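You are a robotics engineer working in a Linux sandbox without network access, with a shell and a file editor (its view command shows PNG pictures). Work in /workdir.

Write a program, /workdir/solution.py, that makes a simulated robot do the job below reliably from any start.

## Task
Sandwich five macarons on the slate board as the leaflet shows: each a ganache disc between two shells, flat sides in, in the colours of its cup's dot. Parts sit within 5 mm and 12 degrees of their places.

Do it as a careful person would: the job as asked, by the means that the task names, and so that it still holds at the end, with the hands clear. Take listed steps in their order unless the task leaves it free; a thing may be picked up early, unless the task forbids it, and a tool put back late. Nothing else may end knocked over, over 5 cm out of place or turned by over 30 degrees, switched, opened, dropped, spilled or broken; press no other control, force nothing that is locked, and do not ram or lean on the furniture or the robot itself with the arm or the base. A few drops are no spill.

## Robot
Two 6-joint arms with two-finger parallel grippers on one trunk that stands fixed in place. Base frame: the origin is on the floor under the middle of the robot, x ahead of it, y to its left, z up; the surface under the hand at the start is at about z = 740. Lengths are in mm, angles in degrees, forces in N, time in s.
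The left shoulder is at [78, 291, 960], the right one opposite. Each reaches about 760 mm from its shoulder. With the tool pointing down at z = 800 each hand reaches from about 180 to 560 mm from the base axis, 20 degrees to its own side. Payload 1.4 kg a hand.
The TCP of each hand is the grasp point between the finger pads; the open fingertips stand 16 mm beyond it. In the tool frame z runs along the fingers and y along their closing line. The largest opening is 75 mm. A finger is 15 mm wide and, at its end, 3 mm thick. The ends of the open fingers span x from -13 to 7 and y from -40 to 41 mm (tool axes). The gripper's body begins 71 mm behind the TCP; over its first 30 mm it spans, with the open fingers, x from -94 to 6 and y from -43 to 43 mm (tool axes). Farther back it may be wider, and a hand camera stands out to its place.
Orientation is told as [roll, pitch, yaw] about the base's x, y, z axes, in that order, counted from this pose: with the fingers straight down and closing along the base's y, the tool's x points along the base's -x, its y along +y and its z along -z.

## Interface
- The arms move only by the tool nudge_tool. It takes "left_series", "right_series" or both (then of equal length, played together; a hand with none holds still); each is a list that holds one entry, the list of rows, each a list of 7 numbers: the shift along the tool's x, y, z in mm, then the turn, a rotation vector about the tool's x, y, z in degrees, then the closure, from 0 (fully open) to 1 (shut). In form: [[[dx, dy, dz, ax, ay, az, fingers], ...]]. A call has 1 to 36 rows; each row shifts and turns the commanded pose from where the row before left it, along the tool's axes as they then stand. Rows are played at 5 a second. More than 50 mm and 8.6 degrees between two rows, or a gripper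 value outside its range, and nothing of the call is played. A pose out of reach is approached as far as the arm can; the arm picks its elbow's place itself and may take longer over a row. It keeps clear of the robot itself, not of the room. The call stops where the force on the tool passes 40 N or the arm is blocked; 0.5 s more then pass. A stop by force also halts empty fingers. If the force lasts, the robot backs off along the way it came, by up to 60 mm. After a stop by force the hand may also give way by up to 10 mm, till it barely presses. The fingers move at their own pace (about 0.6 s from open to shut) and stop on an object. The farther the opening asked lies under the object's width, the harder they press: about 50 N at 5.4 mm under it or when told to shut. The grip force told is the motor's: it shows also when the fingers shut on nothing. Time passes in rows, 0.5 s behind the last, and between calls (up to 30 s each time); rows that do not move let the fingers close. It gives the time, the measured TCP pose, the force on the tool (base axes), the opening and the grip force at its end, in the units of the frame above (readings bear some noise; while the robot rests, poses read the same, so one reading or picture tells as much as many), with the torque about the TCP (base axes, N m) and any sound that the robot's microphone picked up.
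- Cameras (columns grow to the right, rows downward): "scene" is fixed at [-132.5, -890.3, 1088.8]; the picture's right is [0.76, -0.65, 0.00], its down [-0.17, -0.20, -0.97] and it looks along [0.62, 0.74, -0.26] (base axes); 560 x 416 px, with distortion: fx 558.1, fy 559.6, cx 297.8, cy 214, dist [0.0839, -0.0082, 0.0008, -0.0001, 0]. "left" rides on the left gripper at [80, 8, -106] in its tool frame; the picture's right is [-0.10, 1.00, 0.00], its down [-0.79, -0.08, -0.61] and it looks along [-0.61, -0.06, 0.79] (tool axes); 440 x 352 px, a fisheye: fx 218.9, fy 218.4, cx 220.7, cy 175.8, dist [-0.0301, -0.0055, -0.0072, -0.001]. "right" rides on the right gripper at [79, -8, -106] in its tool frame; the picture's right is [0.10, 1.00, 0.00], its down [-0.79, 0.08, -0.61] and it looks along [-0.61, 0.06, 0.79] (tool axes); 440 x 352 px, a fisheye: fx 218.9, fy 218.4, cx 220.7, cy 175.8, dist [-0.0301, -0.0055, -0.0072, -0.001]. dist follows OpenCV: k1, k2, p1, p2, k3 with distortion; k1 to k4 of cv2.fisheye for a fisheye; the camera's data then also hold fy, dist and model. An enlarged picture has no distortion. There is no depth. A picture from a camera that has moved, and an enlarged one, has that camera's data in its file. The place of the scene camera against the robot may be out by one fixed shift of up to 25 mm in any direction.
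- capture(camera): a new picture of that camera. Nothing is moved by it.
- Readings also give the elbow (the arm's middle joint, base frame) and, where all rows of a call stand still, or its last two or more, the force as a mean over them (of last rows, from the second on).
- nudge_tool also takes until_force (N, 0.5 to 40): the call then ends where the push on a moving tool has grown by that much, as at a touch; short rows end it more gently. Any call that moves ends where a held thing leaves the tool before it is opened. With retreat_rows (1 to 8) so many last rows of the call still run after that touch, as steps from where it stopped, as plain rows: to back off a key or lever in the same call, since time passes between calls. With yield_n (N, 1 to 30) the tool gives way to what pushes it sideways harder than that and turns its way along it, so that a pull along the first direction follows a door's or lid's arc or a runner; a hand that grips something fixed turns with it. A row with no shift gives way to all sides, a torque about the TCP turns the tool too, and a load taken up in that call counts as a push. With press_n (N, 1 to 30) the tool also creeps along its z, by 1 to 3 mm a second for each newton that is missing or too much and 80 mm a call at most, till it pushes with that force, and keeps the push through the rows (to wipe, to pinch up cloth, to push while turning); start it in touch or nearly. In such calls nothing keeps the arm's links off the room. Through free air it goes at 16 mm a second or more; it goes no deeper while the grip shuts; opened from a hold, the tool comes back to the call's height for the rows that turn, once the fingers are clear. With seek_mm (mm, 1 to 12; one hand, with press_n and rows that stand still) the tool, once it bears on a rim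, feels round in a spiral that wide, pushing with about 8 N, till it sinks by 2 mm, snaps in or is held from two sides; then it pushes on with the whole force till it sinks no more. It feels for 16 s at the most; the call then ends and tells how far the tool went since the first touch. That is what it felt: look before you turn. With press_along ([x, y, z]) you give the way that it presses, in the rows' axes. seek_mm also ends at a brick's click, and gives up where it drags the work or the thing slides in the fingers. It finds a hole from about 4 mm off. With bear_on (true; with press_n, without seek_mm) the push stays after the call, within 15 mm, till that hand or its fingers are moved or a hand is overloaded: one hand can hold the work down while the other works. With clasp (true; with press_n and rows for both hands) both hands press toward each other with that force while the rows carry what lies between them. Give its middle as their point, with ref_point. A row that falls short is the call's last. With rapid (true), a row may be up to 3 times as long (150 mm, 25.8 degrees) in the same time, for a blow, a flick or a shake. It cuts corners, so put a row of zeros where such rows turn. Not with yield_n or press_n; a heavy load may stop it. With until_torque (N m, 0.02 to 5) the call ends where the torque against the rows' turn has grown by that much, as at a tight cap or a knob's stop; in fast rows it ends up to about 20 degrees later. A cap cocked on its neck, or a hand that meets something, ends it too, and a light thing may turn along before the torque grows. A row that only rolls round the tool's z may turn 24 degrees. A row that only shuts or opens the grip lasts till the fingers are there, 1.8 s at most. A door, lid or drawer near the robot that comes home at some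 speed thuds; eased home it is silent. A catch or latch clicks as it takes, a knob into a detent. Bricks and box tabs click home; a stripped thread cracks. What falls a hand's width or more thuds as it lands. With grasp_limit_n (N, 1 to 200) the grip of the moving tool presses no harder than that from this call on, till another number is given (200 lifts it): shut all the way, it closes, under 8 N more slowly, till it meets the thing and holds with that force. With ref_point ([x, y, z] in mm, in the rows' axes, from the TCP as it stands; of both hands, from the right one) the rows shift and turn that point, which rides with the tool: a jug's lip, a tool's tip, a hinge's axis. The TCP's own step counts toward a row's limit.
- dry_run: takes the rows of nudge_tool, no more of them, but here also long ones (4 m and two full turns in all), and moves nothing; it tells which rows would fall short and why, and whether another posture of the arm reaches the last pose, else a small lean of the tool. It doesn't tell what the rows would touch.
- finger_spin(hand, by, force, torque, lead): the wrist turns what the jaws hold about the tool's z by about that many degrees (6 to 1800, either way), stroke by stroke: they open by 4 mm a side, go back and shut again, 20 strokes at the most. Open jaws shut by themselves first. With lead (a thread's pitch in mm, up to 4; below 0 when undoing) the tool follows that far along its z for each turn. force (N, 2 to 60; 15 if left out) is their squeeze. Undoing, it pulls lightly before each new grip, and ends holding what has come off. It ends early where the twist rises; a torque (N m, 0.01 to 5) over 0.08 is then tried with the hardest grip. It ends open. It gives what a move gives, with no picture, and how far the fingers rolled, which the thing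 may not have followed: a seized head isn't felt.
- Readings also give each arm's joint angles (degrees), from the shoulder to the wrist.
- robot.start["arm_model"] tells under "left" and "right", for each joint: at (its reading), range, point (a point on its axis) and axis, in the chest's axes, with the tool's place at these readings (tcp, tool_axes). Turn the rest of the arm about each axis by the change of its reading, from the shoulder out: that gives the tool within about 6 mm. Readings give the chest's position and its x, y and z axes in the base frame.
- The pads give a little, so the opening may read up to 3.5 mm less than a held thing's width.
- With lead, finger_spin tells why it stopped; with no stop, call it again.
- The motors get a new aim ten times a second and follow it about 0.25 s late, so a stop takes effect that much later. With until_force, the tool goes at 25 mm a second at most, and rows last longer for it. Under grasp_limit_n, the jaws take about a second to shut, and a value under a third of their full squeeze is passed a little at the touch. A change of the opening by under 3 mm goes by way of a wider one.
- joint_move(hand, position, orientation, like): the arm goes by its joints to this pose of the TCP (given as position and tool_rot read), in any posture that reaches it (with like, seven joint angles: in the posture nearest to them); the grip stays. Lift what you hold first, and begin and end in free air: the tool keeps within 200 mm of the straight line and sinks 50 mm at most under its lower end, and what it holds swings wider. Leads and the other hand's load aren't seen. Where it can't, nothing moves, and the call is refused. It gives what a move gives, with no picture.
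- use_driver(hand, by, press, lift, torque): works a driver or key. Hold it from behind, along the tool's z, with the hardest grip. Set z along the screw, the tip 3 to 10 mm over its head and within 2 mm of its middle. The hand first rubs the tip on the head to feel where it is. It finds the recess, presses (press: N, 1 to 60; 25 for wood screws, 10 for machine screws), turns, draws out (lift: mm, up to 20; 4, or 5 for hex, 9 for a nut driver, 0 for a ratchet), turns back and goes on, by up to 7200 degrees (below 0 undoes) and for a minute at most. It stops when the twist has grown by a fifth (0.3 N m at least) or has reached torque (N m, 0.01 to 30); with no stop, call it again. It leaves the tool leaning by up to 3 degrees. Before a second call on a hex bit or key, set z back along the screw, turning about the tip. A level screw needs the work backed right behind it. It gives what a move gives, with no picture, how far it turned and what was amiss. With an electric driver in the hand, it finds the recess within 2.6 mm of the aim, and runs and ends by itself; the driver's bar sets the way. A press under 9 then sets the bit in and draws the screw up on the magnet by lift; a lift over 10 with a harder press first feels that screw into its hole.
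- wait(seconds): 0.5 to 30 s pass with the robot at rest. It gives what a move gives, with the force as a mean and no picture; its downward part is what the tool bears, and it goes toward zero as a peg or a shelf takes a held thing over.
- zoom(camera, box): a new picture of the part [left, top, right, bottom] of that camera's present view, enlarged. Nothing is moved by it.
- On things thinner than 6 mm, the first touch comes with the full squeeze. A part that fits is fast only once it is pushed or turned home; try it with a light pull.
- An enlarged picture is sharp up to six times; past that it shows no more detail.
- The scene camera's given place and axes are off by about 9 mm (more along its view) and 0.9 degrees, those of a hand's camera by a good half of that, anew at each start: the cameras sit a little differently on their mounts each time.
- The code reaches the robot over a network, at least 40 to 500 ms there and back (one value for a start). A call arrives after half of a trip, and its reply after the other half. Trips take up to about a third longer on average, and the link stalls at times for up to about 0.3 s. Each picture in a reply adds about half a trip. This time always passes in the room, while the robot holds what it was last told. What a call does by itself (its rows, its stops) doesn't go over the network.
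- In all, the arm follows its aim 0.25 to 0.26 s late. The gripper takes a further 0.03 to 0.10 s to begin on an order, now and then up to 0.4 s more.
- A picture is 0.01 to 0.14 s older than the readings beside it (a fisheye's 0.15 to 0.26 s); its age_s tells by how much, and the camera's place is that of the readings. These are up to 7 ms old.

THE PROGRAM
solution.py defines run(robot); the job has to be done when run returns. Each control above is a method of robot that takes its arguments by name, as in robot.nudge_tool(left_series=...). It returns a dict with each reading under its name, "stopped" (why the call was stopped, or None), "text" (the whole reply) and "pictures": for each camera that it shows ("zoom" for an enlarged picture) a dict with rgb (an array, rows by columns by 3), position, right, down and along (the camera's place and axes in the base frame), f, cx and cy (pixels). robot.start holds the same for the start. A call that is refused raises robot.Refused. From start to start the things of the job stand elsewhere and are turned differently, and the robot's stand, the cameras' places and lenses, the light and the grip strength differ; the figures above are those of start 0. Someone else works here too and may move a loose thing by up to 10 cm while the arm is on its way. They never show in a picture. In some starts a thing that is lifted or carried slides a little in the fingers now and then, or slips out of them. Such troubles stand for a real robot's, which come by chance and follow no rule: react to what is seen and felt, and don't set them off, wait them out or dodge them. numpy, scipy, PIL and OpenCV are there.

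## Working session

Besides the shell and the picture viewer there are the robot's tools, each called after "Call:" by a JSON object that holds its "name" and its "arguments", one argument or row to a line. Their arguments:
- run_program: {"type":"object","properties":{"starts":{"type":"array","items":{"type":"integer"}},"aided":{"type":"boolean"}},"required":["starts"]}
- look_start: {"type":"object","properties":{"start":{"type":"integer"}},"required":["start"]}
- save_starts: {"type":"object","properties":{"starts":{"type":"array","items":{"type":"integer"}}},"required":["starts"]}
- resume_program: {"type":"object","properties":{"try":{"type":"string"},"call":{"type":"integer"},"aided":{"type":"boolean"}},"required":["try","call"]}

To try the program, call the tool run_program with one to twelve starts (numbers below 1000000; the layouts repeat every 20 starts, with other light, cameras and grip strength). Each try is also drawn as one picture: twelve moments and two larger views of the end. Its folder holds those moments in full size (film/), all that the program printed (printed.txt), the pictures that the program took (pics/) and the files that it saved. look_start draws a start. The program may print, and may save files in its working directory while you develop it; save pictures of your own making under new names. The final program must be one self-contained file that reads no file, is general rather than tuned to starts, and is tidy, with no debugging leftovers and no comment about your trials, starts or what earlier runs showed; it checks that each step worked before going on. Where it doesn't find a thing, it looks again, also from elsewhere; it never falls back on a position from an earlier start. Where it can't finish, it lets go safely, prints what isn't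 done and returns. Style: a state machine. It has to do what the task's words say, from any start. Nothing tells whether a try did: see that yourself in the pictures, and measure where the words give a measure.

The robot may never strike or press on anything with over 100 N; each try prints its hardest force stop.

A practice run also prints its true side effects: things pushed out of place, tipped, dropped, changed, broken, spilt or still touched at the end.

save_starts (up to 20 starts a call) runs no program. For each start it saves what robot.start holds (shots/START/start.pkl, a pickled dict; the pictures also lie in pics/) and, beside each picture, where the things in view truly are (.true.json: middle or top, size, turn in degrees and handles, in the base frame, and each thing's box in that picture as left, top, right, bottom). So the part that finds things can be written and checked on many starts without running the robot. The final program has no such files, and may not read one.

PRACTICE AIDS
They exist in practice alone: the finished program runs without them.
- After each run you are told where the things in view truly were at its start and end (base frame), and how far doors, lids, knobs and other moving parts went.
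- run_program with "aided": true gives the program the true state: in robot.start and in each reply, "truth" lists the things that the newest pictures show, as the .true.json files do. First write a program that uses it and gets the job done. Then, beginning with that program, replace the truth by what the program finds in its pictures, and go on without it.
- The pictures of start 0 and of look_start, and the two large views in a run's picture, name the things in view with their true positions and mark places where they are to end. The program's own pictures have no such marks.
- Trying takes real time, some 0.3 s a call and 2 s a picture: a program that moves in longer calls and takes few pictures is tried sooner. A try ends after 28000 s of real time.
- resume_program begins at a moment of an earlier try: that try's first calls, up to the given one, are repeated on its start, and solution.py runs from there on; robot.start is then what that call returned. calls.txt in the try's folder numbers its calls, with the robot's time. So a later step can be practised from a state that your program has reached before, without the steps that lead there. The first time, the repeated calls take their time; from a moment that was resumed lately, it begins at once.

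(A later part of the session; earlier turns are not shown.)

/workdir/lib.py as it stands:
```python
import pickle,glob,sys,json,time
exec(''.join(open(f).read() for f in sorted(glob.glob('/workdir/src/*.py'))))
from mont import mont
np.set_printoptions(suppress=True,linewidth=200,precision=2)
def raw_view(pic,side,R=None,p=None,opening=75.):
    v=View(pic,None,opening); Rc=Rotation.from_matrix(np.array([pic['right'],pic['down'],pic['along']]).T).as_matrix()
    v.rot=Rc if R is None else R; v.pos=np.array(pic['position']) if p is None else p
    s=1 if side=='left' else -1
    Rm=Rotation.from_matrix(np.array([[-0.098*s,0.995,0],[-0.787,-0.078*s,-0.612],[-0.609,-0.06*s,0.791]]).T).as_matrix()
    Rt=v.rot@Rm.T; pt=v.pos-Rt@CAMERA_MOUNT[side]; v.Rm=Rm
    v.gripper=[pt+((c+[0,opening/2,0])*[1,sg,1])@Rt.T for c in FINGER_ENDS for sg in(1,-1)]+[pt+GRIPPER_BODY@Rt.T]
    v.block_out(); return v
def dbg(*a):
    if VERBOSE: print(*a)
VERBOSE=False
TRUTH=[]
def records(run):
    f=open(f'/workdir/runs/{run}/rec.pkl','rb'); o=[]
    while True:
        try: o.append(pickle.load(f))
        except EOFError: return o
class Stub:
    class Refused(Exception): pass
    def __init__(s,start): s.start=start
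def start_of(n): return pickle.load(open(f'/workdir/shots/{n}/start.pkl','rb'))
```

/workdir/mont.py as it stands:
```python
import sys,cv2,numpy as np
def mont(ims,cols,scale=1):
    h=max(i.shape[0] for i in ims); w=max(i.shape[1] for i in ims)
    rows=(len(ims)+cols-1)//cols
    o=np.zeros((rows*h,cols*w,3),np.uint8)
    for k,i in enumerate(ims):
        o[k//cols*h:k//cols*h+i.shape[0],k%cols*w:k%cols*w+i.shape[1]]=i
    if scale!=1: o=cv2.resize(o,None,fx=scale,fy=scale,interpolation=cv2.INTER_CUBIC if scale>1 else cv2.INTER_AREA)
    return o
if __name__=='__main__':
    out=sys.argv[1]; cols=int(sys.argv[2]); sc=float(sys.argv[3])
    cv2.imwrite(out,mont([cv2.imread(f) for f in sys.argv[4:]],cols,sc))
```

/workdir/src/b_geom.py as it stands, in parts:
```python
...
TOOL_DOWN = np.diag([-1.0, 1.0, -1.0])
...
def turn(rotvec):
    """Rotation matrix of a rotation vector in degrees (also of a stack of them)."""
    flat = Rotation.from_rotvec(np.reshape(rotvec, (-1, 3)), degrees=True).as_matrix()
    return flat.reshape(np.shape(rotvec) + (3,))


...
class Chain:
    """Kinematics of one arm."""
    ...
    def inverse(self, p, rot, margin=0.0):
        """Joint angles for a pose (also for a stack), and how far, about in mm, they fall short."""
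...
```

```bash
cd /workdir && head -c 16000 runs/009_start0/log.txt | cut -c1-220
```

```text
== SURVEY None
 move l 12 {} t 3.3 F [-1.3, -1.6, -0.9] w 74.9 0.0  
   to [203. 505. 965.] 55 0 miss [-1.8 -0.5 -0.2] [0.2 0.6 0.3]
 move r 13 {} t 6.6 F [0.5, -1.4, 1.0] w 74.9 0.0  
   to [ 340. -400.  950.] -15 55 miss [-1.3  2.2 -0.8] [0.2 0.8 0.5]
 pic 3 capture right
 pic 4 zoom right
 move r 10 {} t 10.2 F [0.3, -0.6, 0.0] w 74.9 0.0  
   to [ 290. -340.  890.] -15 15 miss [ 4.9 -1.3  0.3] [ 0.  -1.2  0.1]
 pic 6 capture right
 move r 8 {} t 12.9 F [1.0, -1.4, 0.8] w 74.9 0.1  
   to [ 300. -250.  870.] 15 30 miss [-2.5 -0.8 -2.3] [-0.4  1.  -1.5]
 pic 8 capture right
 pic 9 zoom right
 move r 7 {} t 15.8 F [-1.2, -1.5, -0.2] w 74.9 0.1  
   to [ 270. -130.  890.] 5 5 miss [ 1.8 -1.8  0.3] [-0.2 -1.2  1.2]
 pic 11 capture right
leaflet (np.float32(0.8530726), Mark(centre=array([ 506.9, -201.8,    0. ]), yaw=2.0, anchor=None))
 move r 11 {} t 21.4 F [-2.2, -0.8, 0.0] w 74.9 0.0  
   to [396.9 -27.1 850. ] 45 30 miss [-4.2 -1.1  1.7] [-0.1  0.7 -1.1]
 pic 13 capture right
 pic 14 zoom right
 move r 13 {} t 25.5 F [-0.1, -0.7, 0.6] w 74.9 0.1  
   to [ 366.9 -107.1  850. ] -10 10 miss [3.8 2.9 0.2] [ 0.8 -0.4  1.1]
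 pic 16 capture right
 move r 8 {} t 28.3 F [0.6, -0.1, -0.7] w 74.9 0.0  
   to [ 376.9 -257.1  835. ] 20 20 miss [-4.6 -1.6 -2.4] [-0.8  0.9 -1. ]
 pic 18 capture right
 move r 11 {} t 31.6 F [-2.0, 1.5, -0.4] w 74.9 0.1  
   to [ 356.9 -507.1  850. ] -25 10 miss [ 6.3 -0.2  1.7] [ 0.5 -1.2  1.1]
 pic 20 capture right
 move r 6 {} t 34.0 F [1.5, -1.2, 0.4] w 74.9 0.1  
   to [ 436.9 -497.1  835. ] -20 30 miss [-4.  -2.1 -3.3] [-0.4  1.3 -0.4]
 pic 22 capture right
 pic 23 zoom right
 move r 8 {} t 37.2 F [0.6, 0.4, -0.8] w 74.9 0.0  
   to [ 265. -443.  965.] -35 0 miss [ 2.3  3.  -3. ] [ 0.7 -1.   0.4]
 move l 17 {} t 41.4 F [-0.4, 0.6, 1.3] w 74.9 0.0  
   to [396.9 262.9 950. ] -5 55 miss [-1.  -1.9  2.3] [-1.  -0.2 -0.3]
 pic 26 capture left
 pic 27 zoom left
 move l 11 {} t 45.3 F [-1.4, -0.9, -0.2] w 74.9 0.0  
   to [386.9 282.9 845. ] -45 30 miss [2.8 5.7 1.7] [ 1.2 -0.8  0.7]
 pic 29 capture left
 pic 30 zoom left
 move l 9 {} t 48.6 F [-2.3, 0.9, -0.3] w 74.9 0.1  
   to [486.9 162.9 835. ] -10 30 miss [-1.6 -5.6  0.5] [-0.5 -0.2 -1.6]
 pic 32 capture left
 pic 33 zoom left
 move l 7 {} t 51.6 F [1.5, -0.5, 0.6] w 74.9 0.0  
   to [346.9 152.9 850. ] -5 10 miss [1.8 0.1 1.4] [0.7 0.1 0.1]
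 pic 35 capture left
 move l 6 {} t 54.0 F [-1.4, 1.9, 0.0] w 74.9 0.0  
   to [386.9  32.9 845. ] 10 25 miss [-3.6  1.1 -0.3] [-0.4  0.8 -0.3]
 pic 37 capture left
 pic 38 zoom left
 move l 13 {} t 58.1 F [0.6, -0.4, 0.5] w 74.9 0.1  
   to [356.9 -27.1 855. ] -50 20 miss [ 4.2 -1.9  0.4] [ 0.2 -1.3  1.5]
 pic 40 capture left
  find green lower shell [510.6  86.5   0. ] 0.51 0.65
  find yellow lower shell [311.6 105.7   0. ] 0.53 0.68
  find purple lower shell [444.9  92.9   0. ] 0.61 0.68
  find brown lower shell [576.8  80.5   0. ] 0.48 0.73
  find blue lower shell [378.6  99.    0. ] 0.48 0.66
  find chocolate ganache [ 467.8 -585.5    0. ] 0.74 1.00
  find mango ganache [ 401.3 -507.3    0. ] 1.56 0.00
  find vanilla ganache [ 402.2 -568.9    0. ] 0.91 1.00
  find caramel ganache [ 549.1 -537.2    0. ] 0.93 1.00
  find raspberry ganache [ 483.5 -519.4    0. ] 0.95 1.00
  find green upper shell [514.  152.9   0. ] 0.60 0.01
  find yellow upper shell [317.2 170.7   0. ] 0.76 -0.32
  find purple upper shell [448.6 159.    0. ] 1.70 0.52
  find brown upper shell [579.6 147.2   0. ] 0.80 -0.05
  find blue upper shell [382.9 164.9   0. ] 1.76 0.55
leaflet (np.float32(0.91499954), Mark(centre=array([ 503., -202.,    0.]), yaw=0.0, anchor=None))
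[('green', 'chocolate'), ('yellow', 'mango'), ('purple', 'vanilla'), ('brown', 'caramel'), ('blue', 'raspberry')] Mark(centre=array([ 392.9, -240.3,    0. ]), yaw=np.float64(-106.93353924344791), anchor=None) [array([ 0.
== CHOOSE None
  plan green lower shell left 20.0 None 0.7916666666666667
== APPROACH green lower shell
 move l 8 {} t 82.1 F [-4.0, 0.6, 1.7] w 54.0 0.1  
   to [511.5  92.  805. ] -55 20 miss [0.6 0.7 0.2] [ 0.4 -0.1 -0. ]
 pic 42 zoom left
  obs ['green lower shell', 'purple lower shell', 'brown lower shell', 'green upper shell', 'brown upper shell'] 0 6 drift [ 0.  -0.   0.1  0.4  0.6 -0.1] z [-0.5 -0.1  0.5  0.4 -1.1  3.7]
 move l 5 {} t 84.3 F [-0.6, 0.4, 0.7] w 54.0 0.0  
   to [511.5  91.9 757.9] -55 20 miss [-1.7 -1.  -1.7] [ 0.2  0.8 -0.3]
 move l 2 {} t 85.5 F [2.1, -2.1, -0.9] w 54.0 0.1  
   to [511.5  91.9 757.9] -55 20 miss [-2.9 -0.5 -5. ] [-0.1  0.5 -0.2]
 move l 2 {} t 86.7 F [0.1, -0.5, -0.3] w 54.0 0.0  
   to [511.5  91.9 757.9] -55 20 miss [ 0.1 -1.4  0.1] [-0.3 -0.1 -0.2]
 pic 46 zoom left
  obs ['purple lower shell', 'green upper shell'] 0 3 drift [ 0.1 -0.   0.  -0.6  0.4 -1. ] z [-0.2  0.7  4.6]
 move l 4 {} t 88.9 F [0.4, -1.1, 0.6] w 54.0 0.1  
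   to [511.   90.4 805. ] -55 20 miss [ 0.2  0.1 -0.4] [-0.2 -0.4 -0. ]
== SEARCH green lower shell
 move l 2 {} t 90.0 F [-0.2, 0.7, -1.5] w 74.9 0.1  
   to [511.2  90.4 835. ] -55 21 miss [ 1.7 -0.4  0. ] [ 0.1 -0.2  0.1]
 pic 49 capture left
  obs ['green lower shell', 'purple lower shell', 'blue lower shell', 'green upper shell', 'brown upper shell'] 5 10 drift [-0.   0.  -0.  -0.3  0.1 -0.3] z [-0.1 -1.8 -2.3  1.5 -0.6  2.   5.1  5.4  7.3 -5.6]
== CHOOSE green lower shell
  plan green lower shell left 20.0 None 0.7916666666666667
== APPROACH green lower shell
 move l 2 {} t 92.4 F [-0.5, 0.5, 1.3] w 54.0 0.0  
   to [511.5  91.9 805. ] -55 20 miss [-3.1  0.5  6.8] [-0.2  0.3 -0. ]
 pic 51 zoom left
  obs ['green lower shell', 'purple lower shell', 'brown lower shell', 'green upper shell', 'brown upper shell'] 0 6 drift [-0.1  0.1 -0.1 -0.4 -0.6  0.5] z [-0.1 -0.3  0.5 -1.6 -0.7  2.6]
 move l 6 {} t 94.9 F [-0.7, 0.5, 0.5] w 54.0 0.0  
   to [511.6  92.  757.9] -55 20 miss [-0.1 -0.9 -0.3] [0.  0.1 0. ]
 pic 53 zoom left
  obs ['green lower shell', 'purple lower shell', 'green upper shell'] 0 3 drift [-0.   0.  -0.1 -0.1 -0.5  0.8] z [ 4.5 -1.3  0.5]
== GRASP green lower shell
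 move l 2 {} t 96.5 F [2.2, -0.7, -0.8] w 54.0 0.0  
   to [510.5  94.4 757.9] -55 20 miss [-2.8 -0.2 -4.7] [0.3 0.5 0.1]
 move l 2 {} t 97.7 F [2.7, -1.4, -0.3] w 54.0 0.1  
   to [510.5  94.4 757.9] -55 20 miss [ 0.2  1.6 -1. ] [ 0.1 -0.   0.2]
 move l 2 {} t 98.9 F [2.2, -0.1, -1.0] w 54.0 0.1  
   to [510.5  94.4 757.9] -55 20 miss [-0.   0.5 -0.3] [ 0.1 -0.1 -0. ]
 move l 3 {'until_force': 12} t 100.3 F [0.1, 0.5, 0.1] w 54.0 0.1  
   to [510.5  94.4 749.5] -55 20 miss [ 1.6 -0.6  5.7] [-0.2 -0.6 -0. ]
 move l 2 {} t 101.5 F [-2.9, 0.7, 1.1] w 54.0 0.1  
   to [510.5  94.4 749.5] -55 20 miss [ 0.6 -1.2 -0.1] [ 0.  -0.2 -0.1]
 move l 2 {} t 102.7 F [-1.9, 1.5, 0.3] w 54.0 0.0  
   to [510.5  94.4 749.5] -55 20 miss [ 0.8  0.7 -0.5] [ 0.1 -0.1 -0. ]
 move l 2 {} t 103.8 F [1.1, -0.2, 0.1] w 54.0 0.1  
   to [510.5  94.4 749.5] -55 20 miss [-0.1  0.7 -0.7] [ 0.1 -0.  -0. ]
 move l 2 {'grasp_limit_n': 10} t 106.0 F [-0.6, -0.6, -0.1] w 39.2 6.5  
 move l 5 {} t 107.8 F [0.8, 0.3, -0.4] w 39.2 7.0  
   to [511.5  96.2 805. ] -55 20 miss [-1.5 -0.4 -4.5] [ 0.1  0.2 -0. ]
== CARRY green lower shell
 move l 11 {} t 111.0 F [-2.9, 3.5, -0.4] w 39.2 6.5  
   to [ 428.3 -110.1  805. ] -48 20 miss [ 2.5 -1.9  5.6] [-0.6 -0.6  0.6]
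== AIM green lower shell
 pic 64 zoom left
  obs [] 7 7 drift [-0.1 -0.1  0.1  0.9  0.5  0.1] z [-1.   4.8 -0.5 -0.6 -1.2 -0.1  2.2]
  held: not seen (np.float64(0.4107142857142857), np.float64(0.5609756097560976))
 move l 5 {} t 113.3 F [0.1, 0.9, 1.3] w 39.2 6.8  
   to [ 428.1 -110.7  768. ] -48 20 miss [-2.3  1.6  1. ] [ 0.4  0.5 -0. ]
 move l 2 {} t 114.5 F [0.7, -1.9, 0.0] w 39.2 6.2  
   to [ 428.1 -110.7  768. ] -48 20 miss [-1.7  0.7 -2.6] [ 0.3  0.3 -0.1]
 move l 2 {} t 115.7 F [2.0, -2.7, -0.9] w 39.2 6.6  
   to [ 428.1 -110.7  768. ] -48 20 miss [-1.5  1.1 -3.6] [ 0.2  0.1 -0.1]
 move l 2 {} t 117.1 F [1.7, -0.9, -0.6] w 39.2 6.2  
   to [ 428.1 -110.7  768. ] -48 20 miss [ 3.1 -3.6  3.5] [-0.7 -0.6 -0. ]
 pic 69 zoom left
  obs [] 5 6 drift [ 0.  -0.1 -0.   0.2  0.3 -0.3] z [-0.6 -4.  -0.2  1.1  1.4  5. ]
  held [-4.2 -0.   0.5] miss [ 6.6  1.5 -9.8] world [-5.3  8.2  6.9] 0.61 0.85
== SET_DOWN green lower shell
 move l 2 {} t 118.8 F [-0.4, 0.8, -1.4] w 39.2 6.2  
   to [ 428.6 -110.8  770.6] -48 20 miss [ 0.8  0.1 -0.8] [-0.2 -0.2 -0. ]
 move l 2 {} t 120.1 F [0.1, 0.6, 0.2] w 39.2 6.3  
   to [ 428.6 -110.8  770.6] -48 20 miss [ 0.4 -1.2  3.9] [-0.1 -0.1 -0.1]
 move l 2 {} t 121.3 F [-0.1, -1.0, 0.5] w 39.2 6.5  
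   to [ 428.6 -110.8  770.6] -48 20 miss [-1.3  1.7 -0.3] [ 0.4  0.4 -0. ]
 move l 3 {'until_force': 12} t 122.7 F [1.7, -1.1, 1.9] w 39.2 6.3  
   to [ 428.6 -110.8  761. ] -48 20 miss [-1.5  1.6 -1.7] [ 0.5  0.3 -0.1]
 move l 2 {} t 123.9 F [-1.7, 1.5, -0.5] w 39.2 6.1  
   to [ 428.6 -110.8  760. ] -48 20 miss [ 0.1  1.  -0.3] [0.  0.  0.1]
 move l 2 {} t 125.1 F [-1.9, 1.4, 0.2] w 39.2 6.5  
   to [ 428.6 -110.8  760. ] -48 20 miss [ 0.3  0.6 -0.3] [-0.  -0.1  0.1]
 move l 2 {'until_force': 12} t 126.3 F [-3.1, 4.5, 1.5] w 39.2 6.7  
   to [ 428.6 -110.8  756.5] -48 20 miss [ 0.8 -0.9  2.3] [-0.1 -0.1  0.1]
 pic 77 zoom left
 move l 2 {'grasp_limit_n': 10} t 128.1 F [-3.6, 2.3, 3.8] w 50.0 0.1  
 move l 4 {} t 129.6 F [-0.1, 0.7, -1.6] w 50.4 0.1  
   to [ 427.7 -113.3  805. ] -48 20 miss [ 1.9 -2.2 -6.5] [-0.4 -0.1 -0. ]
== CHECK green lower shell
 pic 80 zoom left
  obs ['mango ganache'] 7 8 drift [ 0.   0.  -0.1 -1.5 -0.3 -0.5] z [ 1.5 -0.2 -3.5  0.2  0.3  0.9  1.   3.9]
  check True (array([-0. ,  1.1,  5.7]), array([ 2.8, -2.3,  1. ]), np.float64(0.875), np.float64(0.875))
== CHOOSE green lower shell
  plan yellow lower shell right 15.0 None 0.0
 move l 23 {} t 136.3 F [-0.6, -1.4, -1.4] w 50.4 0.1  
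   to [203. 505. 965.] 55 0 miss [4.1 0.3 5.6] [ 0.3 -0.8  0. ]
== APPROACH yellow lower shell
 move r 20 {} t 141.3 F [-1.5, -2.3, 1.0] w 54.0 0.0  
   to [311.6 105.4 805. ] 58 15 miss [ 4.1 -0.9  1.3] [ 0.1  0.4 -1.2]
 pic 83 zoom right
  obs ['yellow lower shell', 'purple lower shell', 'blue lower shell', 'green upper shell', 'yellow upper shell', 'blue upper shell'] 0 6 drift [ 0.  -0.1 -0.2  0.5 -0.1 -0.1] z [1.  0.9 1.4 1.8 2.1 0.5]
 move r 5 {} t 143.6 F [-2.0, -1.9, 1.1] w 54.0 0.1  
   to [310.  104.8 758.1] 58 15 miss [-1.7 -3.4 -0.3] [-0.5  0.5  0.1]
 move r 2 {} t 144.8 F [-1.3, -2.2, -0.5] w 54.0 0.0  
   to [310.  104.8 758.1] 58 15 miss [0.  0.2 0.2] [-0.   0.1  0.2]
 pic 86 zoom right
  obs ['yellow lower shell', 'blue lower shell', 'yellow upper shell', 'blue upper shell'] 0 4 drift [ 0.   0.  -0.1  0.3 -0.1 -0.1] z [ 0.5 -3.2 -2.1 -0.6]
== GRASP yellow lower shell
 move r 3 {'until_force': 12} t 146.7 F [-0.5, -0.6, 0.6] w 54.0 0.1  
   to [309.5 104.8 748.7] 58 15 miss [1.2 2.2 1.2] [ 0.3 -0.1  0.4]
 move r 2 {} t 147.9 F [1.0, -0.3, 0.5] w 54.0 0.0  
   to [309.5 104.8 748.7] 58 15 miss [-0.6 -1.5 -2.2] [-0.2  0.1  0.2]
 move r 2 {} t 149.1 F [-0.7, -2.2, 0.5] w 54.0 0.1  
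   to [309.5 104.8 748.7] 58 15 miss [ 0.9  0.8 -0.6] [ 0.1 -0.3  0.3]
 move r 2 {} t 150.5 F [-1.0, -0.6, 0.1] w 54.0 0.0  
   to [309.5 104.8 748.7] 58 15 miss [ 0.5 -0.1 -0.5] [-0.  -0.2 -0.2]
 move r 2 {'grasp_limit_n': 10} t 152.5 F [1.8, 3.0, 1.9] w 40.0 13.0  
 move r 5 {} t 154.3 F [-0.4, -0.2, -0.7] w 40.0 13.8  
   to [310.2 105.3 805. ] 58 15 miss [ 0.4 -1.3 -3.2] [-0.2 -0.2 -0.2]
== CARRY yellow lower shell
 move r 11 {} t 157.3 F [1.8, 1.2, -1.6] w 40.0 13.0  
   to [ 409.2 -177.8  805. ] 19 15 miss [-2.5  0.6  0.8] [-0.4  0.6 -0.5]
== AIM yellow lower shell
 pic 94 zoom right
  obs ['brown upper shell'] 3 4 drift [-0.1  0.1  0.1 -0.7  0.6 -0.4] z [-1.   0.6  0.7  0.4]
  held [-3.1  0.   0.3] miss [ 3.5 -0.7 -5.1] world [-4.2 -2.2  4.1] 0.61 0.83
 move r 4 {} t 159.4 F [0.6, 1.1, 0.7] w 40.0 13.4  
   to [ 408.7 -179.1  768.5] 19 15 miss [ 1.  -0.6  3.5] [-0.2 -0.4 -0.3]
 move r 2 {} t 160.6 F [-1.0, -0.1, 0.4] w 40.0 13.1  
   to [ 408.7 -179.1  768.5] 19 15 miss [-0.4 -0.1 -0.5] [-0.   0.1  0.1]
 pic 97 zoom right
  obs [] 6 6 drift [-0.1 -0.   0.1 -0.   0.4 -0.1] z [ 0.  -0.7 -0.1 -3.5 -0.4  4.4]
  held [-3.1  0.   0.3] miss [ 3.2 -0.2 -5. ] world [-4.  -1.6  4. ] 0.64 0.88
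== SET_DOWN yellow lower shell
 move r 2 {} t 162.3 F [-0.3, 0.2, 0.1] w 40.0 13.5  
   to [ 408.2 -179.4  768.2] 19 15 miss [ 0.5 -0.3 -0.4] [ 0.1 -0.1  0.2]
 move r 3 {'until_force': 12} t 163.7 F [-2.0, -0.9, 1.6] w 40.0 12.8  
   to [ 408.2 -179.4  761.5] 19 15 miss [ 0.3 -0.3  0.7] [ 0.1 -0.2  0.2]
 move r 2 {} t 164.9 F [0.0, 0.9, 1.6] w 40.0 12.7  
   to [ 408.2 -179.4  760.5] 19 15 miss [ 0.8 -0.3  0.5] [ 0.1 -0.2  0.1]
 move r 2 {} t 166.1 F [-0.1, -0.2, 0.8] w 40.0 13.1  
   to [ 408.2 -179.4  760.5] 19 15 miss [0.3 0.2 0.4] [ 0.1 -0.1  0.2]
 move r 2 {'until_force': 12} t 167.2 F [-2.8, -0.5, 10.0] w 40.0 13.6  
   to [ 408.2 -179.4  757. ] 19 15 miss [-0.5  0.8  2.4] [-0.1  0.4  0.1]
 pic 103 zoom right
 move r 2 {'grasp_limit_n': 10} t 170.2 F [0.6, -0.3, 0.2] w 49.7 0.1  
 move r 4 {} t 171.8 F [0.5, -0.2, -1.7] w 49.7 0.2  
   to [ 408.1 -178.9  805. ] 19 15 miss [-0.7  0.8 -7.2] [0.  0.  0.1]
== CHECK yellow lower shell
 pic 106 zoom right
  obs ['brown upper shell'] 4 5 drift [-0.1 -0.   0.  -0.1 -0.3 -0.4] z [-2.2  0.1  0.2  0.1 -3.5]
  check True (array([-0.2, -0.4,  1.8]), array([0.9, 0. , 0.3]), np.float64(0.8571428571428571), np.float64(0.8571428571428571))
== CHOOSE yellow lower shell
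  plan blue lower shell right 15.0 None 0.0
== APPROACH blue lower shell
 move r 10 {} t 175.9 F [-2.9, -2.1, 0.1] w 53.6 0.1  
   to [377.4  99.5 805. ] 52 15 miss [ 1.1 -0.   3.6] [ 0.5 -0.2 -0.8]
 pic 108 zoom right
  obs ['purple lower shell', 'blue lower shell', 'purple upper shell', 'brown upper shell'] 0 4 drift [ 0.1 -0.   0.1 -0.1  0.5  0.2] z [1.  1.1 1.  1.4]
 move r 5 {} t 178.2 F [0.1, 0.1, 0.1] w 53.6 0.0  
   to [376.7  98.8 757.9] 52 15 miss [-0.7 -0.6  1.3] [-0.3  0.3  0.1]
 pic 110 zoom right
  obs ['purple lower shell', 'blue lower shell', 'yellow upper shell', 'purple upper shell'] 0 4 drift [-0.  -0.  -0.1  0.5 -0.2  0.2] z [-2.2  1.1  1.3 -0.3]
== GRASP blue lower shell
 move r 2 {} t 179.9 F [1.4, 1.7, -0.3] w 53.6 0.2  
   to [376.2  98.6 759.4] 52 15 miss [-0.3 -1.7 -3.2] [-0.3  0.3  0.1]
 move r 2 {} t 181.2 F [1.7, 2.6, -0.6] w 53.6 0.1  
   to [376.2  98.6 759.4] 52 15 miss [-1.1 -0.3 -3.6] [-0.3  0.1  0.2]
 move r 2 {} t 182.3 F [0.4, -0.2, -1.9] w 53.6 0.0  
   to [376.2  98.6 759.4] 52 15 miss [ 0.9  1.1 -0.7] [ 0.1 -0.2  0.2]
 move r 4 {'until_force': 12} t 183.9 F [1.5, 0.9, -0.5] w 53.6 0.0  
   to [376.2  98.6 748.6] 52 15 miss [0.2 0.5 5.5] [ 0.1 -0.2  0.2]
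 move r 2 {} t 185.0 F [-1.9, -1.7, 0.2] w 53.6 0.1  
   to [376.2  98.6 748.6] 52 15 miss [0.  0.1 1.2] [-0.1 -0.1  0.1]
 move r 2 {} t 186.2 F [-3.5, -3.1, 1.3] w 53.6 0.0  
   to [376.2  98.6 748.6] 52 15 miss [1.2 0.1 0.1] [ 0.  -0.  -0.1]
 move r 2 {} t 187.4 F [-0.5, -1.0, 0.2] w 53.6 0.1  
   to [376.2  98.6 748.6] 52 15 miss [0.7 0.5 0.1] [ 0.1  0.  -0. ]
 move r 2 {'grasp_limit_n': 10} t 189.6 F [0.0, 0.8, -0.2] w 40.0 7.1  
 move r 5 {} t 191.4 F [0.4, 0.2, -0.6] w 40.0 6.9  
   to [375.6  99.4 805. ] 51 15 miss [ 0.3 -0.  -7.3] [-0.   0.1 -0.1]
== CARRY blue lower shell
 move r 16 {} t 195.4 F [-1.0, 0.7, 0.1] w 40.0 7.3  
   to [ 346.6 -366.1  805. ] -13 15 miss [-3.4  0.8  2.8] [ 0.  -0.1 -0.8]
== AIM blue lower shell
 pic 121 zoom right
  obs ['mango ganache', 'raspberry ganache'] 4 6 drift [ 0.1  0.   0.1  0.1  0.9 -0.1] z [ 2.   1.2  0.6 -0.4 -0.  -0.1]
  held [-3.7 -0.   0.4] miss [ 4.2 -0.6 -5.8] world [-5.5  0.7  4.6] 0.62 0.85
 move r 5 {} t 197.7 F [-0.3, 0.6, 0.3] w 40.0 6.6  
   to [ 350.5 -366.8  768.4] -13 15 miss [-1.1  1.   1.4] [0.2 0.3 0. ]
 move r 2 {} t 198.9 F [1.1, -0.3, 1.1] w 40.0 7.4  
```

View /workdir/runs/009_start0/film.png

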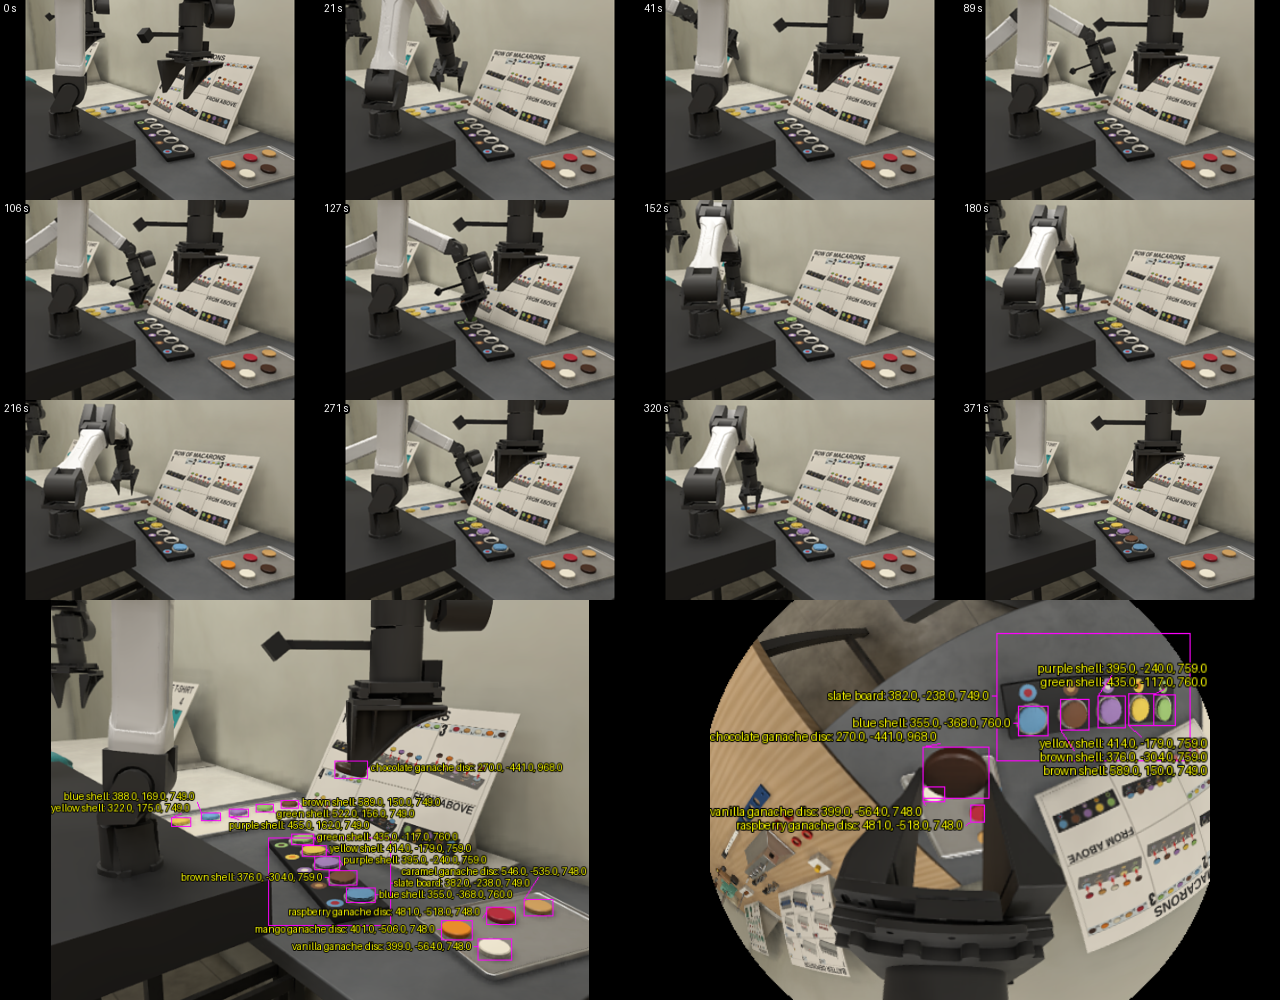

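```bash
cd /workdir && cat > t13.py <<'E'
from lib import *
np.set_printoptions(precision=1)
def pose(r,s): return np.array(r[f'{s}_position'],float), Rotation.from_euler('xyz', r[f'{s}_tool_rot'], degrees=True).as_matrix() @ TOOL_DOWN
R=records(sys.argv[1]); a,b=int(sys.argv[2]),int(sys.argv[3])
last={s:pose(R[0][2],s) for s in('left','right')}; lq={s:np.array(R[0][2][s+'_joint angles']) for s in last}
ch={s:Chain(R[0][2]['arm_model'][s],np.array(R[0][2]['chest position'])) for s in last}
for i,(n,kw,r) in enumerate(R):
    if n!='nudge_tool': continue
    s='left' if 'left_series' in kw else 'right'
    p,Rm=last[s]; p0,R0=p,Rm
    for row in kw[s+'_series'][0]:
        p=p+Rm@row[:3]; Rm=Rm@turn(row[3:6])
    p1,R1=pose(r,s)
    q0=ch[s].inverse(p0,R0)[0]; qc=ch[s].inverse(p,Rm)[0]; q1=ch[s].inverse(p1,R1)[0]
    if a<=i<b: print(i,s[0],len(kw[s+'_series'][0]),'cmd',p-p0,'got',p1-p0,'dq cmd',np.round(qc-q0,2).tolist(),'miss',np.round(q1-qc,2).tolist(),[k for k in kw if 'series' not in k] or '')
    last[s]=p1,R1
E
python3 t13.py 009_start0 40 125
```

```text
41 l 8 cmd [148.8 123.  -55.4] got [149.6 123.7 -55.6] dq cmd [-25.1, 17.09, -16.33, 3.07, -13.88, -27.2] miss [0.02, 0.25, -0.44, 0.32, 0.39, -0.07] 
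43 l 5 cmd [ -1.5  -2.1 -47.1] got [ -3.   -2.9 -48.8] dq cmd [0.13, 3.7, 4.57, -8.57, -0.44, 0.15] miss [0.11, 0.79, -1.23, 1.42, -0.17, -0.16] 
44 l 2 cmd [1.5 1.1 1.7] got [-1.3  0.6 -3.3] dq cmd [-0.14, -0.7, 1.04, -1.17, 0.14, 0.12] miss [0.07, 0.39, 0.44, -0.37, -0.32, -0.03] 
45 l 2 cmd [2.8 0.5 5. ] got [ 2.9 -0.8  5.2] dq cmd [-0.07, -0.39, -0.44, 0.37, 0.32, 0.03] miss [0.03, -0.08, 0.16, -0.3, -0.33, -0.12] 
47 l 4 cmd [-0.2  0.3 47.8] got [ 0.8  0.3 48.2] dq cmd [0.01, -4.27, -3.61, 7.82, 0.09, -0.02] miss [-0.05, -0.35, 0.62, -0.83, -0.02, 0.01] 
48 l 2 cmd [-0.2  0.3 30.6] got [ 1.5 -0.1 30.6] dq cmd [-0.09, -1.84, -3.88, 5.82, -0.19, -0.03] miss [0.03, 0.32, -0.56, 0.12, 0.21, 0.07] 
50 l 2 cmd [ -0.7   1.1 -31.1] got [ -4.2   2.2 -24.1] dq cmd [0.05, 2.19, 3.21, -4.8, 0.39, -0.04] miss [-0.1, -1.03, 0.2, 1.17, -0.41, 0.01] 
52 l 6 cmd [  2.4   0.2 -55. ] got [  3.4  -0.9 -55.4] dq cmd [0.01, 5.03, 3.92, -9.04, 0.39, -0.11] miss [0.07, 0.36, -0.59, 0.21, -0.0, 0.11] 
54 l 2 cmd [-2.   3.3 -0. ] got [-4.  3. -5.] dq cmd [-0.29, -0.69, 1.33, -0.56, -0.17, -0.37] miss [0.15, 0.61, -0.02, -0.08, 0.16, 0.32] 
55 l 2 cmd [2.7 0.4 4.8] got [2.9 2.  3.7] dq cmd [-0.19, -0.51, -0.1, 0.04, -0.15, -0.29] miss [-0.14, 0.03, 0.2, -0.2, 0.14, -0.0] 
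56 l 2 cmd [-0.2 -1.6  1.1] got [-0.3 -1.1  0.7] dq cmd [0.14, -0.03, -0.2, 0.2, -0.14, 0.0] miss [-0.03, -0.07, 0.22, -0.2, 0.06, -0.07] 
57 l 3 cmd [ 0.  -0.5 -8.1] got [ 1.5 -1.1 -2.4] dq cmd [0.03, 0.95, 0.2, -1.11, -0.06, 0.08] miss [0.02, -0.8, 0.21, -0.04, 0.07, -0.01] ['until_force']
58 l 2 cmd [-1.5  0.6 -5.7] got [-0.9 -0.7 -5.8] dq cmd [-0.02, 0.8, -0.21, 0.04, -0.07, 0.01] miss [0.15, 0.06, -0.07, -0.19, 0.13, 0.03] 
59 l 2 cmd [-0.6  1.3  0.1] got [ 0.2  1.9 -0.4] dq cmd [-0.15, -0.06, 0.07, 0.19, -0.13, -0.03] miss [-0.08, 0.1, -0.07, -0.06, 0.05, -0.12] 
60 l 2 cmd [-0.8 -0.6  0.5] got [-0.9  0.  -0.2] dq cmd [0.08, -0.1, 0.07, 0.06, -0.05, 0.12] miss [-0.02, 0.01, 0.14, -0.11, 0.11, -0.08] 
61 l 2 cmd [0. 0. 0.] got [1.2 1.2 0.2] dq cmd [0.0, 0.0, 0.0, 0.0, 0.0, 0.0] miss [-0.25, 0.02, -0.06, -0.06, -0.23, -0.12] ['grasp_limit_n']
62 l 5 cmd [-0.   0.3 56.2] got [-1.5 -0.2 51.7] dq cmd [-0.03, -5.12, -4.13, 9.25, -0.01, -0.03] miss [0.13, 0.27, 0.55, -0.61, 0.05, 0.08] 
63 l 11 cmd [ -83.7 -207.7    6.8] got [ -81.3 -209.4   12.5] dq cmd [24.75, 14.73, -29.0, 11.05, 10.0, 30.19] miss [-0.03, -0.42, -0.33, -0.1, 0.23, 0.48] 
65 l 5 cmd [ -4.2  -1.4 -42.4] got [ -6.5   0.9 -41.4] dq cmd [0.37, 2.51, 4.65, -6.32, -0.19, -0.12] miss [-0.02, 0.04, -0.46, 1.29, -0.16, -0.09] 
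66 l 2 cmd [ 2.2 -1.5 -0.9] got [ 0.5 -0.9 -3.6] dq cmd [-0.04, 0.06, 0.21, -0.9, 0.06, -0.05] miss [0.1, 0.25, 0.04, 0.15, 0.03, 0.01] 
67 l 2 cmd [ 1.7 -0.6  2.7] got [ 0.2  0.4 -1. ] dq cmd [-0.1, -0.25, -0.04, -0.15, -0.03, -0.01] miss [0.06, -0.05, 0.89, -0.6, 0.03, -0.03] 
68 l 2 cmd [ 1.5 -1.   3.7] got [ 4.5 -4.3  7.3] dq cmd [-0.06, 0.05, -0.89, 0.6, -0.03, 0.03] miss [-0.0, -0.01, -0.65, -0.31, -0.02, -0.01] 
70 l 2 cmd [-1.8  2.8 -0.1] got [-1.   3.5 -1.2] dq cmd [-0.05, -0.04, -0.04, 0.86, 0.05, 0.06] miss [-0.13, -0.21, 0.7, -0.66, -0.09, -0.13] 
71 l 2 cmd [-0.8 -0.1  0.8] got [-0.4 -1.2  4.7] dq cmd [0.06, 0.18, -0.58, 0.65, 0.02, 0.1] miss [0.05, -0.05, -0.77, 0.67, -0.01, -0.09] 
72 l 2 cmd [-0.4  1.1 -3.9] got [-1.6  2.7 -4.3] dq cmd [-0.05, 0.05, 0.77, -0.67, 0.01, 0.09] miss [-0.02, 0.1, -0.21, 0.65, -0.02, -0.06] 
73 l 3 cmd [ 1.2 -1.7 -9.2] got [ -0.2  -0.3 -11. ] dq cmd [0.03, 0.55, 1.13, -2.23, 0.03, 0.07] miss [0.03, 0.2, -0.09, 0.44, 0.06, -0.1] ['until_force']
74 l 2 cmd [ 1.4 -1.4  0.8] got [ 1.5 -0.5  0.4] dq cmd [-0.03, -0.13, 0.18, -0.6, -0.06, 0.1] miss [-0.07, -0.16, 0.38, -0.19, 0.01, -0.02] 
75 l 2 cmd [-0.1 -0.9  0.4] got [ 0.2 -0.3  0.1] dq cmd [0.07, 0.16, -0.38, 0.19, -0.01, 0.02] miss [-0.06, -0.18, 0.43, -0.31, 0.01, -0.01] 
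76 l 2 cmd [-0.3 -0.7 -3.2] got [ 0.5 -1.5 -0.9] dq cmd [0.07, 0.44, -0.14, -0.25, -0.01, 0.01] miss [0.0, 0.01, -0.53, 0.36, 0.04, 0.05] ['until_force']
78 l 2 cmd [0. 0. 0.] got [-1.8 -1.5  0.1] dq cmd [0.0, 0.0, 0.0, 0.0, 0.0, 0.0] miss [0.16, -0.35, 0.72, -0.58, -0.27, 0.05] ['grasp_limit_n']
79 l 4 cmd [ 0.   0.7 46.2] got [ 1.9 -1.5 39.8] dq cmd [0.03, -2.43, -5.83, 8.26, 0.24, -0.06] miss [-0.06, 0.7, 0.18, -1.28, -0.24, 0.02] 
81 l 23 cmd [-215.   633.1  163.5] got [-210.6  633.7  170.5] dq cmd [-103.12, -57.84, 53.82, 24.78, 1.84, -0.19] miss [0.43, 0.04, -1.74, 0.98, -0.32, 0.44] 
82 r 20 cmd [  38.5  557.2 -153.2] got [  42.8  556.2 -151.9] dq cmd [92.5, 40.96, -26.55, -30.61, -0.34, -0.49] miss [-0.62, 0.37, -0.97, 0.7, -0.19, 0.7] 
84 r 5 cmd [ -7.    1.3 -47.8] got [ -8.6  -2.2 -48.2] dq cmd [0.89, 3.3, 5.41, -8.81, 0.25, -0.3] miss [-0.13, -0.16, 0.34, 0.54, -0.28, -0.22] 
85 r 2 cmd [1.5 3.3 0.4] got [1.6 3.5 0.6] dq cmd [0.11, 0.17, -0.37, -0.46, 0.2, 0.13] miss [-0.02, 0.08, -0.2, 0.18, -0.15, -0.24] 
87 r 3 cmd [-0.2 -0.4 -9.3] got [ 0.9  2.  -8.3] dq cmd [0.06, 0.76, 0.85, -1.7, 0.28, 0.39] miss [0.0, 0.2, -0.59, 0.07, -0.17, -0.32] ['until_force']
88 r 2 cmd [-1.2 -2.1 -1.3] got [-1.8 -3.6 -3.5] dq cmd [0.01, -0.16, 0.61, -0.17, 0.15, 0.34] miss [-0.01, 0.09, 0.37, -0.23, -0.02, -0.25] 
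89 r 2 cmd [0.6 1.5 2.2] got [1.4 2.3 1.7] dq cmd [0.01, -0.09, -0.37, 0.23, 0.02, 0.25] miss [0.06, 0.05, 0.06, -0.39, 0.16, -0.28] 
90 r 2 cmd [-0.8 -0.8  0.5] got [-0.3 -0.9  0. ] dq cmd [-0.06, -0.05, -0.06, 0.39, -0.16, 0.28] miss [0.0, 0.02, 0.1, -0.2, 0.19, 0.14] 
91 r 2 cmd [0. 0. 0.] got [0.2 0.5 0.5] dq cmd [0.0, 0.0, 0.0, 0.0, 0.0, 0.0] miss [0.05, -0.03, -0.06, -0.01, 0.14, 0.14] ['grasp_limit_n']
92 r 5 cmd [ 0.7 -0.5 56.4] got [ 1.  -1.7 53.2] dq cmd [-0.19, -4.99, -4.4, 9.38, -0.28, -0.12] miss [-0.02, 0.12, 0.53, -0.55, 0.28, 0.11] 
93 r 11 cmd [ 101.3 -285.4   -0.3] got [  98.9 -284.7    0.5] dq cmd [-38.96, -21.2, 36.02, -14.13, -0.0, -0.61] miss [0.3, 0.08, -0.4, 1.04, 0.35, 0.74] 
95 r 4 cmd [  2.6  -2.6 -37.3] got [  3.7  -3.2 -33.6] dq cmd [-0.58, 4.31, 3.4, -8.56, -0.38, -0.8] miss [-0.03, -0.58, -0.04, 0.28, 0.28, 0.12] 
96 r 2 cmd [-0.9  0.6 -3.5] got [-1.3  0.5 -4. ] dq cmd [-0.0, 0.58, -0.01, -0.25, -0.35, -0.18] miss [0.01, 0.06, 0.04, -0.02, -0.02, -0.11] 
98 r 2 cmd [-1.1 -0.1 -0. ] got [-0.6 -0.3 -0.5] dq cmd [0.05, -0.07, 0.1, 0.13, 0.09, 0.18] miss [-0.11, 0.03, 0.11, -0.3, -0.2, -0.24] 
99 r 3 cmd [-0.6  0.3 -6.3] got [-0.3  0.  -5.6] dq cmd [0.08, 0.88, 0.34, -1.11, 0.08, 0.23] miss [-0.06, -0.21, 0.18, -0.18, -0.08, -0.22] ['until_force']
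100 r 2 cmd [-0.3  0.3 -1.7] got [ 0.5  0.  -1.2] dq cmd [0.07, 0.35, -0.12, -0.02, 0.08, 0.22] miss [-0.09, -0.11, 0.05, -0.16, -0.06, -0.15] 
101 r 2 cmd [-0.8  0.3 -0.5] got [-0.5  0.4 -0.1] dq cmd [0.09, 0.11, -0.05, 0.16, 0.06, 0.15] miss [-0.05, -0.08, 0.03, -0.06, -0.17, -0.21] 
102 r 2 cmd [-0.3 -0.1 -3.9] got [-0.7  0.7 -1.5] dq cmd [0.05, 0.58, 0.16, -0.63, 0.18, 0.21] miss [0.13, -0.11, -0.58, 1.07, 0.01, 0.07] ['until_force']
104 r 2 cmd [0. 0. 0.] got [ 0.4 -0.3  1.3] dq cmd [0.0, 0.0, 0.0, 0.0, 0.0, 0.0] miss [-0.06, -0.2, -0.02, 0.13, -0.02, -0.06] ['grasp_limit_n']
105 r 4 cmd [ 0.5 -0.1 44.5] got [-0.3  0.7 37.3] dq cmd [-0.04, -5.59, -3.28, 8.87, -0.0, -0.04] miss [0.15, 0.74, 0.77, -1.51, 0.01, 0.05] 
107 r 10 cmd [-33.  281.6  10. ] got [-30.9 281.   14.2] dq cmd [32.39, 30.14, -55.32, 24.27, -0.23, 0.17] miss [-0.3, -0.74, 0.51, -0.37, -0.06, 0.7] 
109 r 5 cmd [ -1.9  -0.5 -51.1] got [ -2.8  -1.5 -50.1] dq cmd [0.22, 3.63, 4.84, -7.83, 0.12, -0.58] miss [-0.01, 0.23, -0.73, 1.08, -0.11, -0.19] 
111 r 2 cmd [-0.6  1.1  0. ] got [-1.  -0.4 -3. ] dq cmd [0.13, -0.53, 1.07, -1.08, 0.07, 0.16] miss [-0.08, 0.38, -0.06, 0.13, -0.08, -0.2] 
112 r 2 cmd [0.3 1.6 3.2] got [-0.8  1.4 -0.4] dq cmd [0.08, -0.37, 0.0, -0.07, 0.04, 0.21] miss [0.12, 0.34, 0.18, -0.28, 0.09, -0.11] 
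113 r 2 cmd [1.1 0.2 3.6] got [1.9 1.3 2.9] dq cmd [-0.12, -0.34, -0.18, 0.28, -0.09, 0.11] miss [0.04, 0.13, -0.06, -0.34, 0.05, -0.19] 
114 r 4 cmd [ -0.9  -1.  -10.1] got [-0.7 -0.5 -4.5] dq cmd [-0.02, 0.81, 0.77, -1.32, -0.05, 0.2] miss [0.05, -0.67, 0.02, 0.39, 0.06, -0.18] ['until_force']
115 r 2 cmd [-0.2 -0.5 -5.6] got [-0.2 -0.3 -4.3] dq cmd [-0.05, 0.67, -0.02, -0.39, -0.06, 0.18] miss [0.05, -0.04, -0.23, 0.3, 0.09, -0.08] 
116 r 2 cmd [ 0.  -0.2 -1.3] got [ 1.2 -0.1 -1.1] dq cmd [-0.05, 0.04, 0.23, -0.3, -0.09, 0.08] miss [-0.1, 0.14, -0.3, 0.1, 0.0, -0.03] 
117 r 2 cmd [-1.2 -0.1 -0.2] got [-0.5  0.4  0. ] dq cmd [0.1, -0.14, 0.3, -0.1, -0.0, 0.03] miss [-0.06, 0.14, -0.3, 0.1, -0.09, 0.01] 
118 r 2 cmd [0. 0. 0.] got [-1.3  0.3 -0.2] dq cmd [0.0, 0.0, 0.0, 0.0, 0.0, 0.0] miss [0.14, -0.03, 0.1, 0.03, 0.04, 0.13] ['grasp_limit_n']
119 r 5 cmd [ 0.4 -0.6 56.5] got [ 0.7 -0.5 49.2] dq cmd [-0.05, -3.98, -5.5, 9.49, 0.07, -0.07] miss [-0.05, 0.56, 0.61, -1.07, -0.06, 0.07] 
120 r 16 cmd [ -26.9 -472.1    4.2] got [ -30.3 -471.4    7.1] dq cmd [-64.53, -45.05, 73.4, -27.73, 0.86, -0.39] miss [-0.04, -1.1, 0.61, 0.46, 0.13, 0.7] 
122 r 5 cmd [  7.   -2.3 -39.3] got [  6.6  -1.8 -38.1] dq cmd [-0.0, 7.58, 1.46, -9.05, 0.11, -0.49] miss [0.01, -0.08, -0.3, 0.7, -0.15, -0.08] 
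123 r 2 cmd [ 1.  -1.  -1.3] got [ 1.1 -1.3 -2.1] dq cmd [-0.09, 0.21, 0.16, -0.72, 0.07, -0.07] miss [-0.05, 0.19, -0.04, -0.1, -0.04, -0.17] 
```

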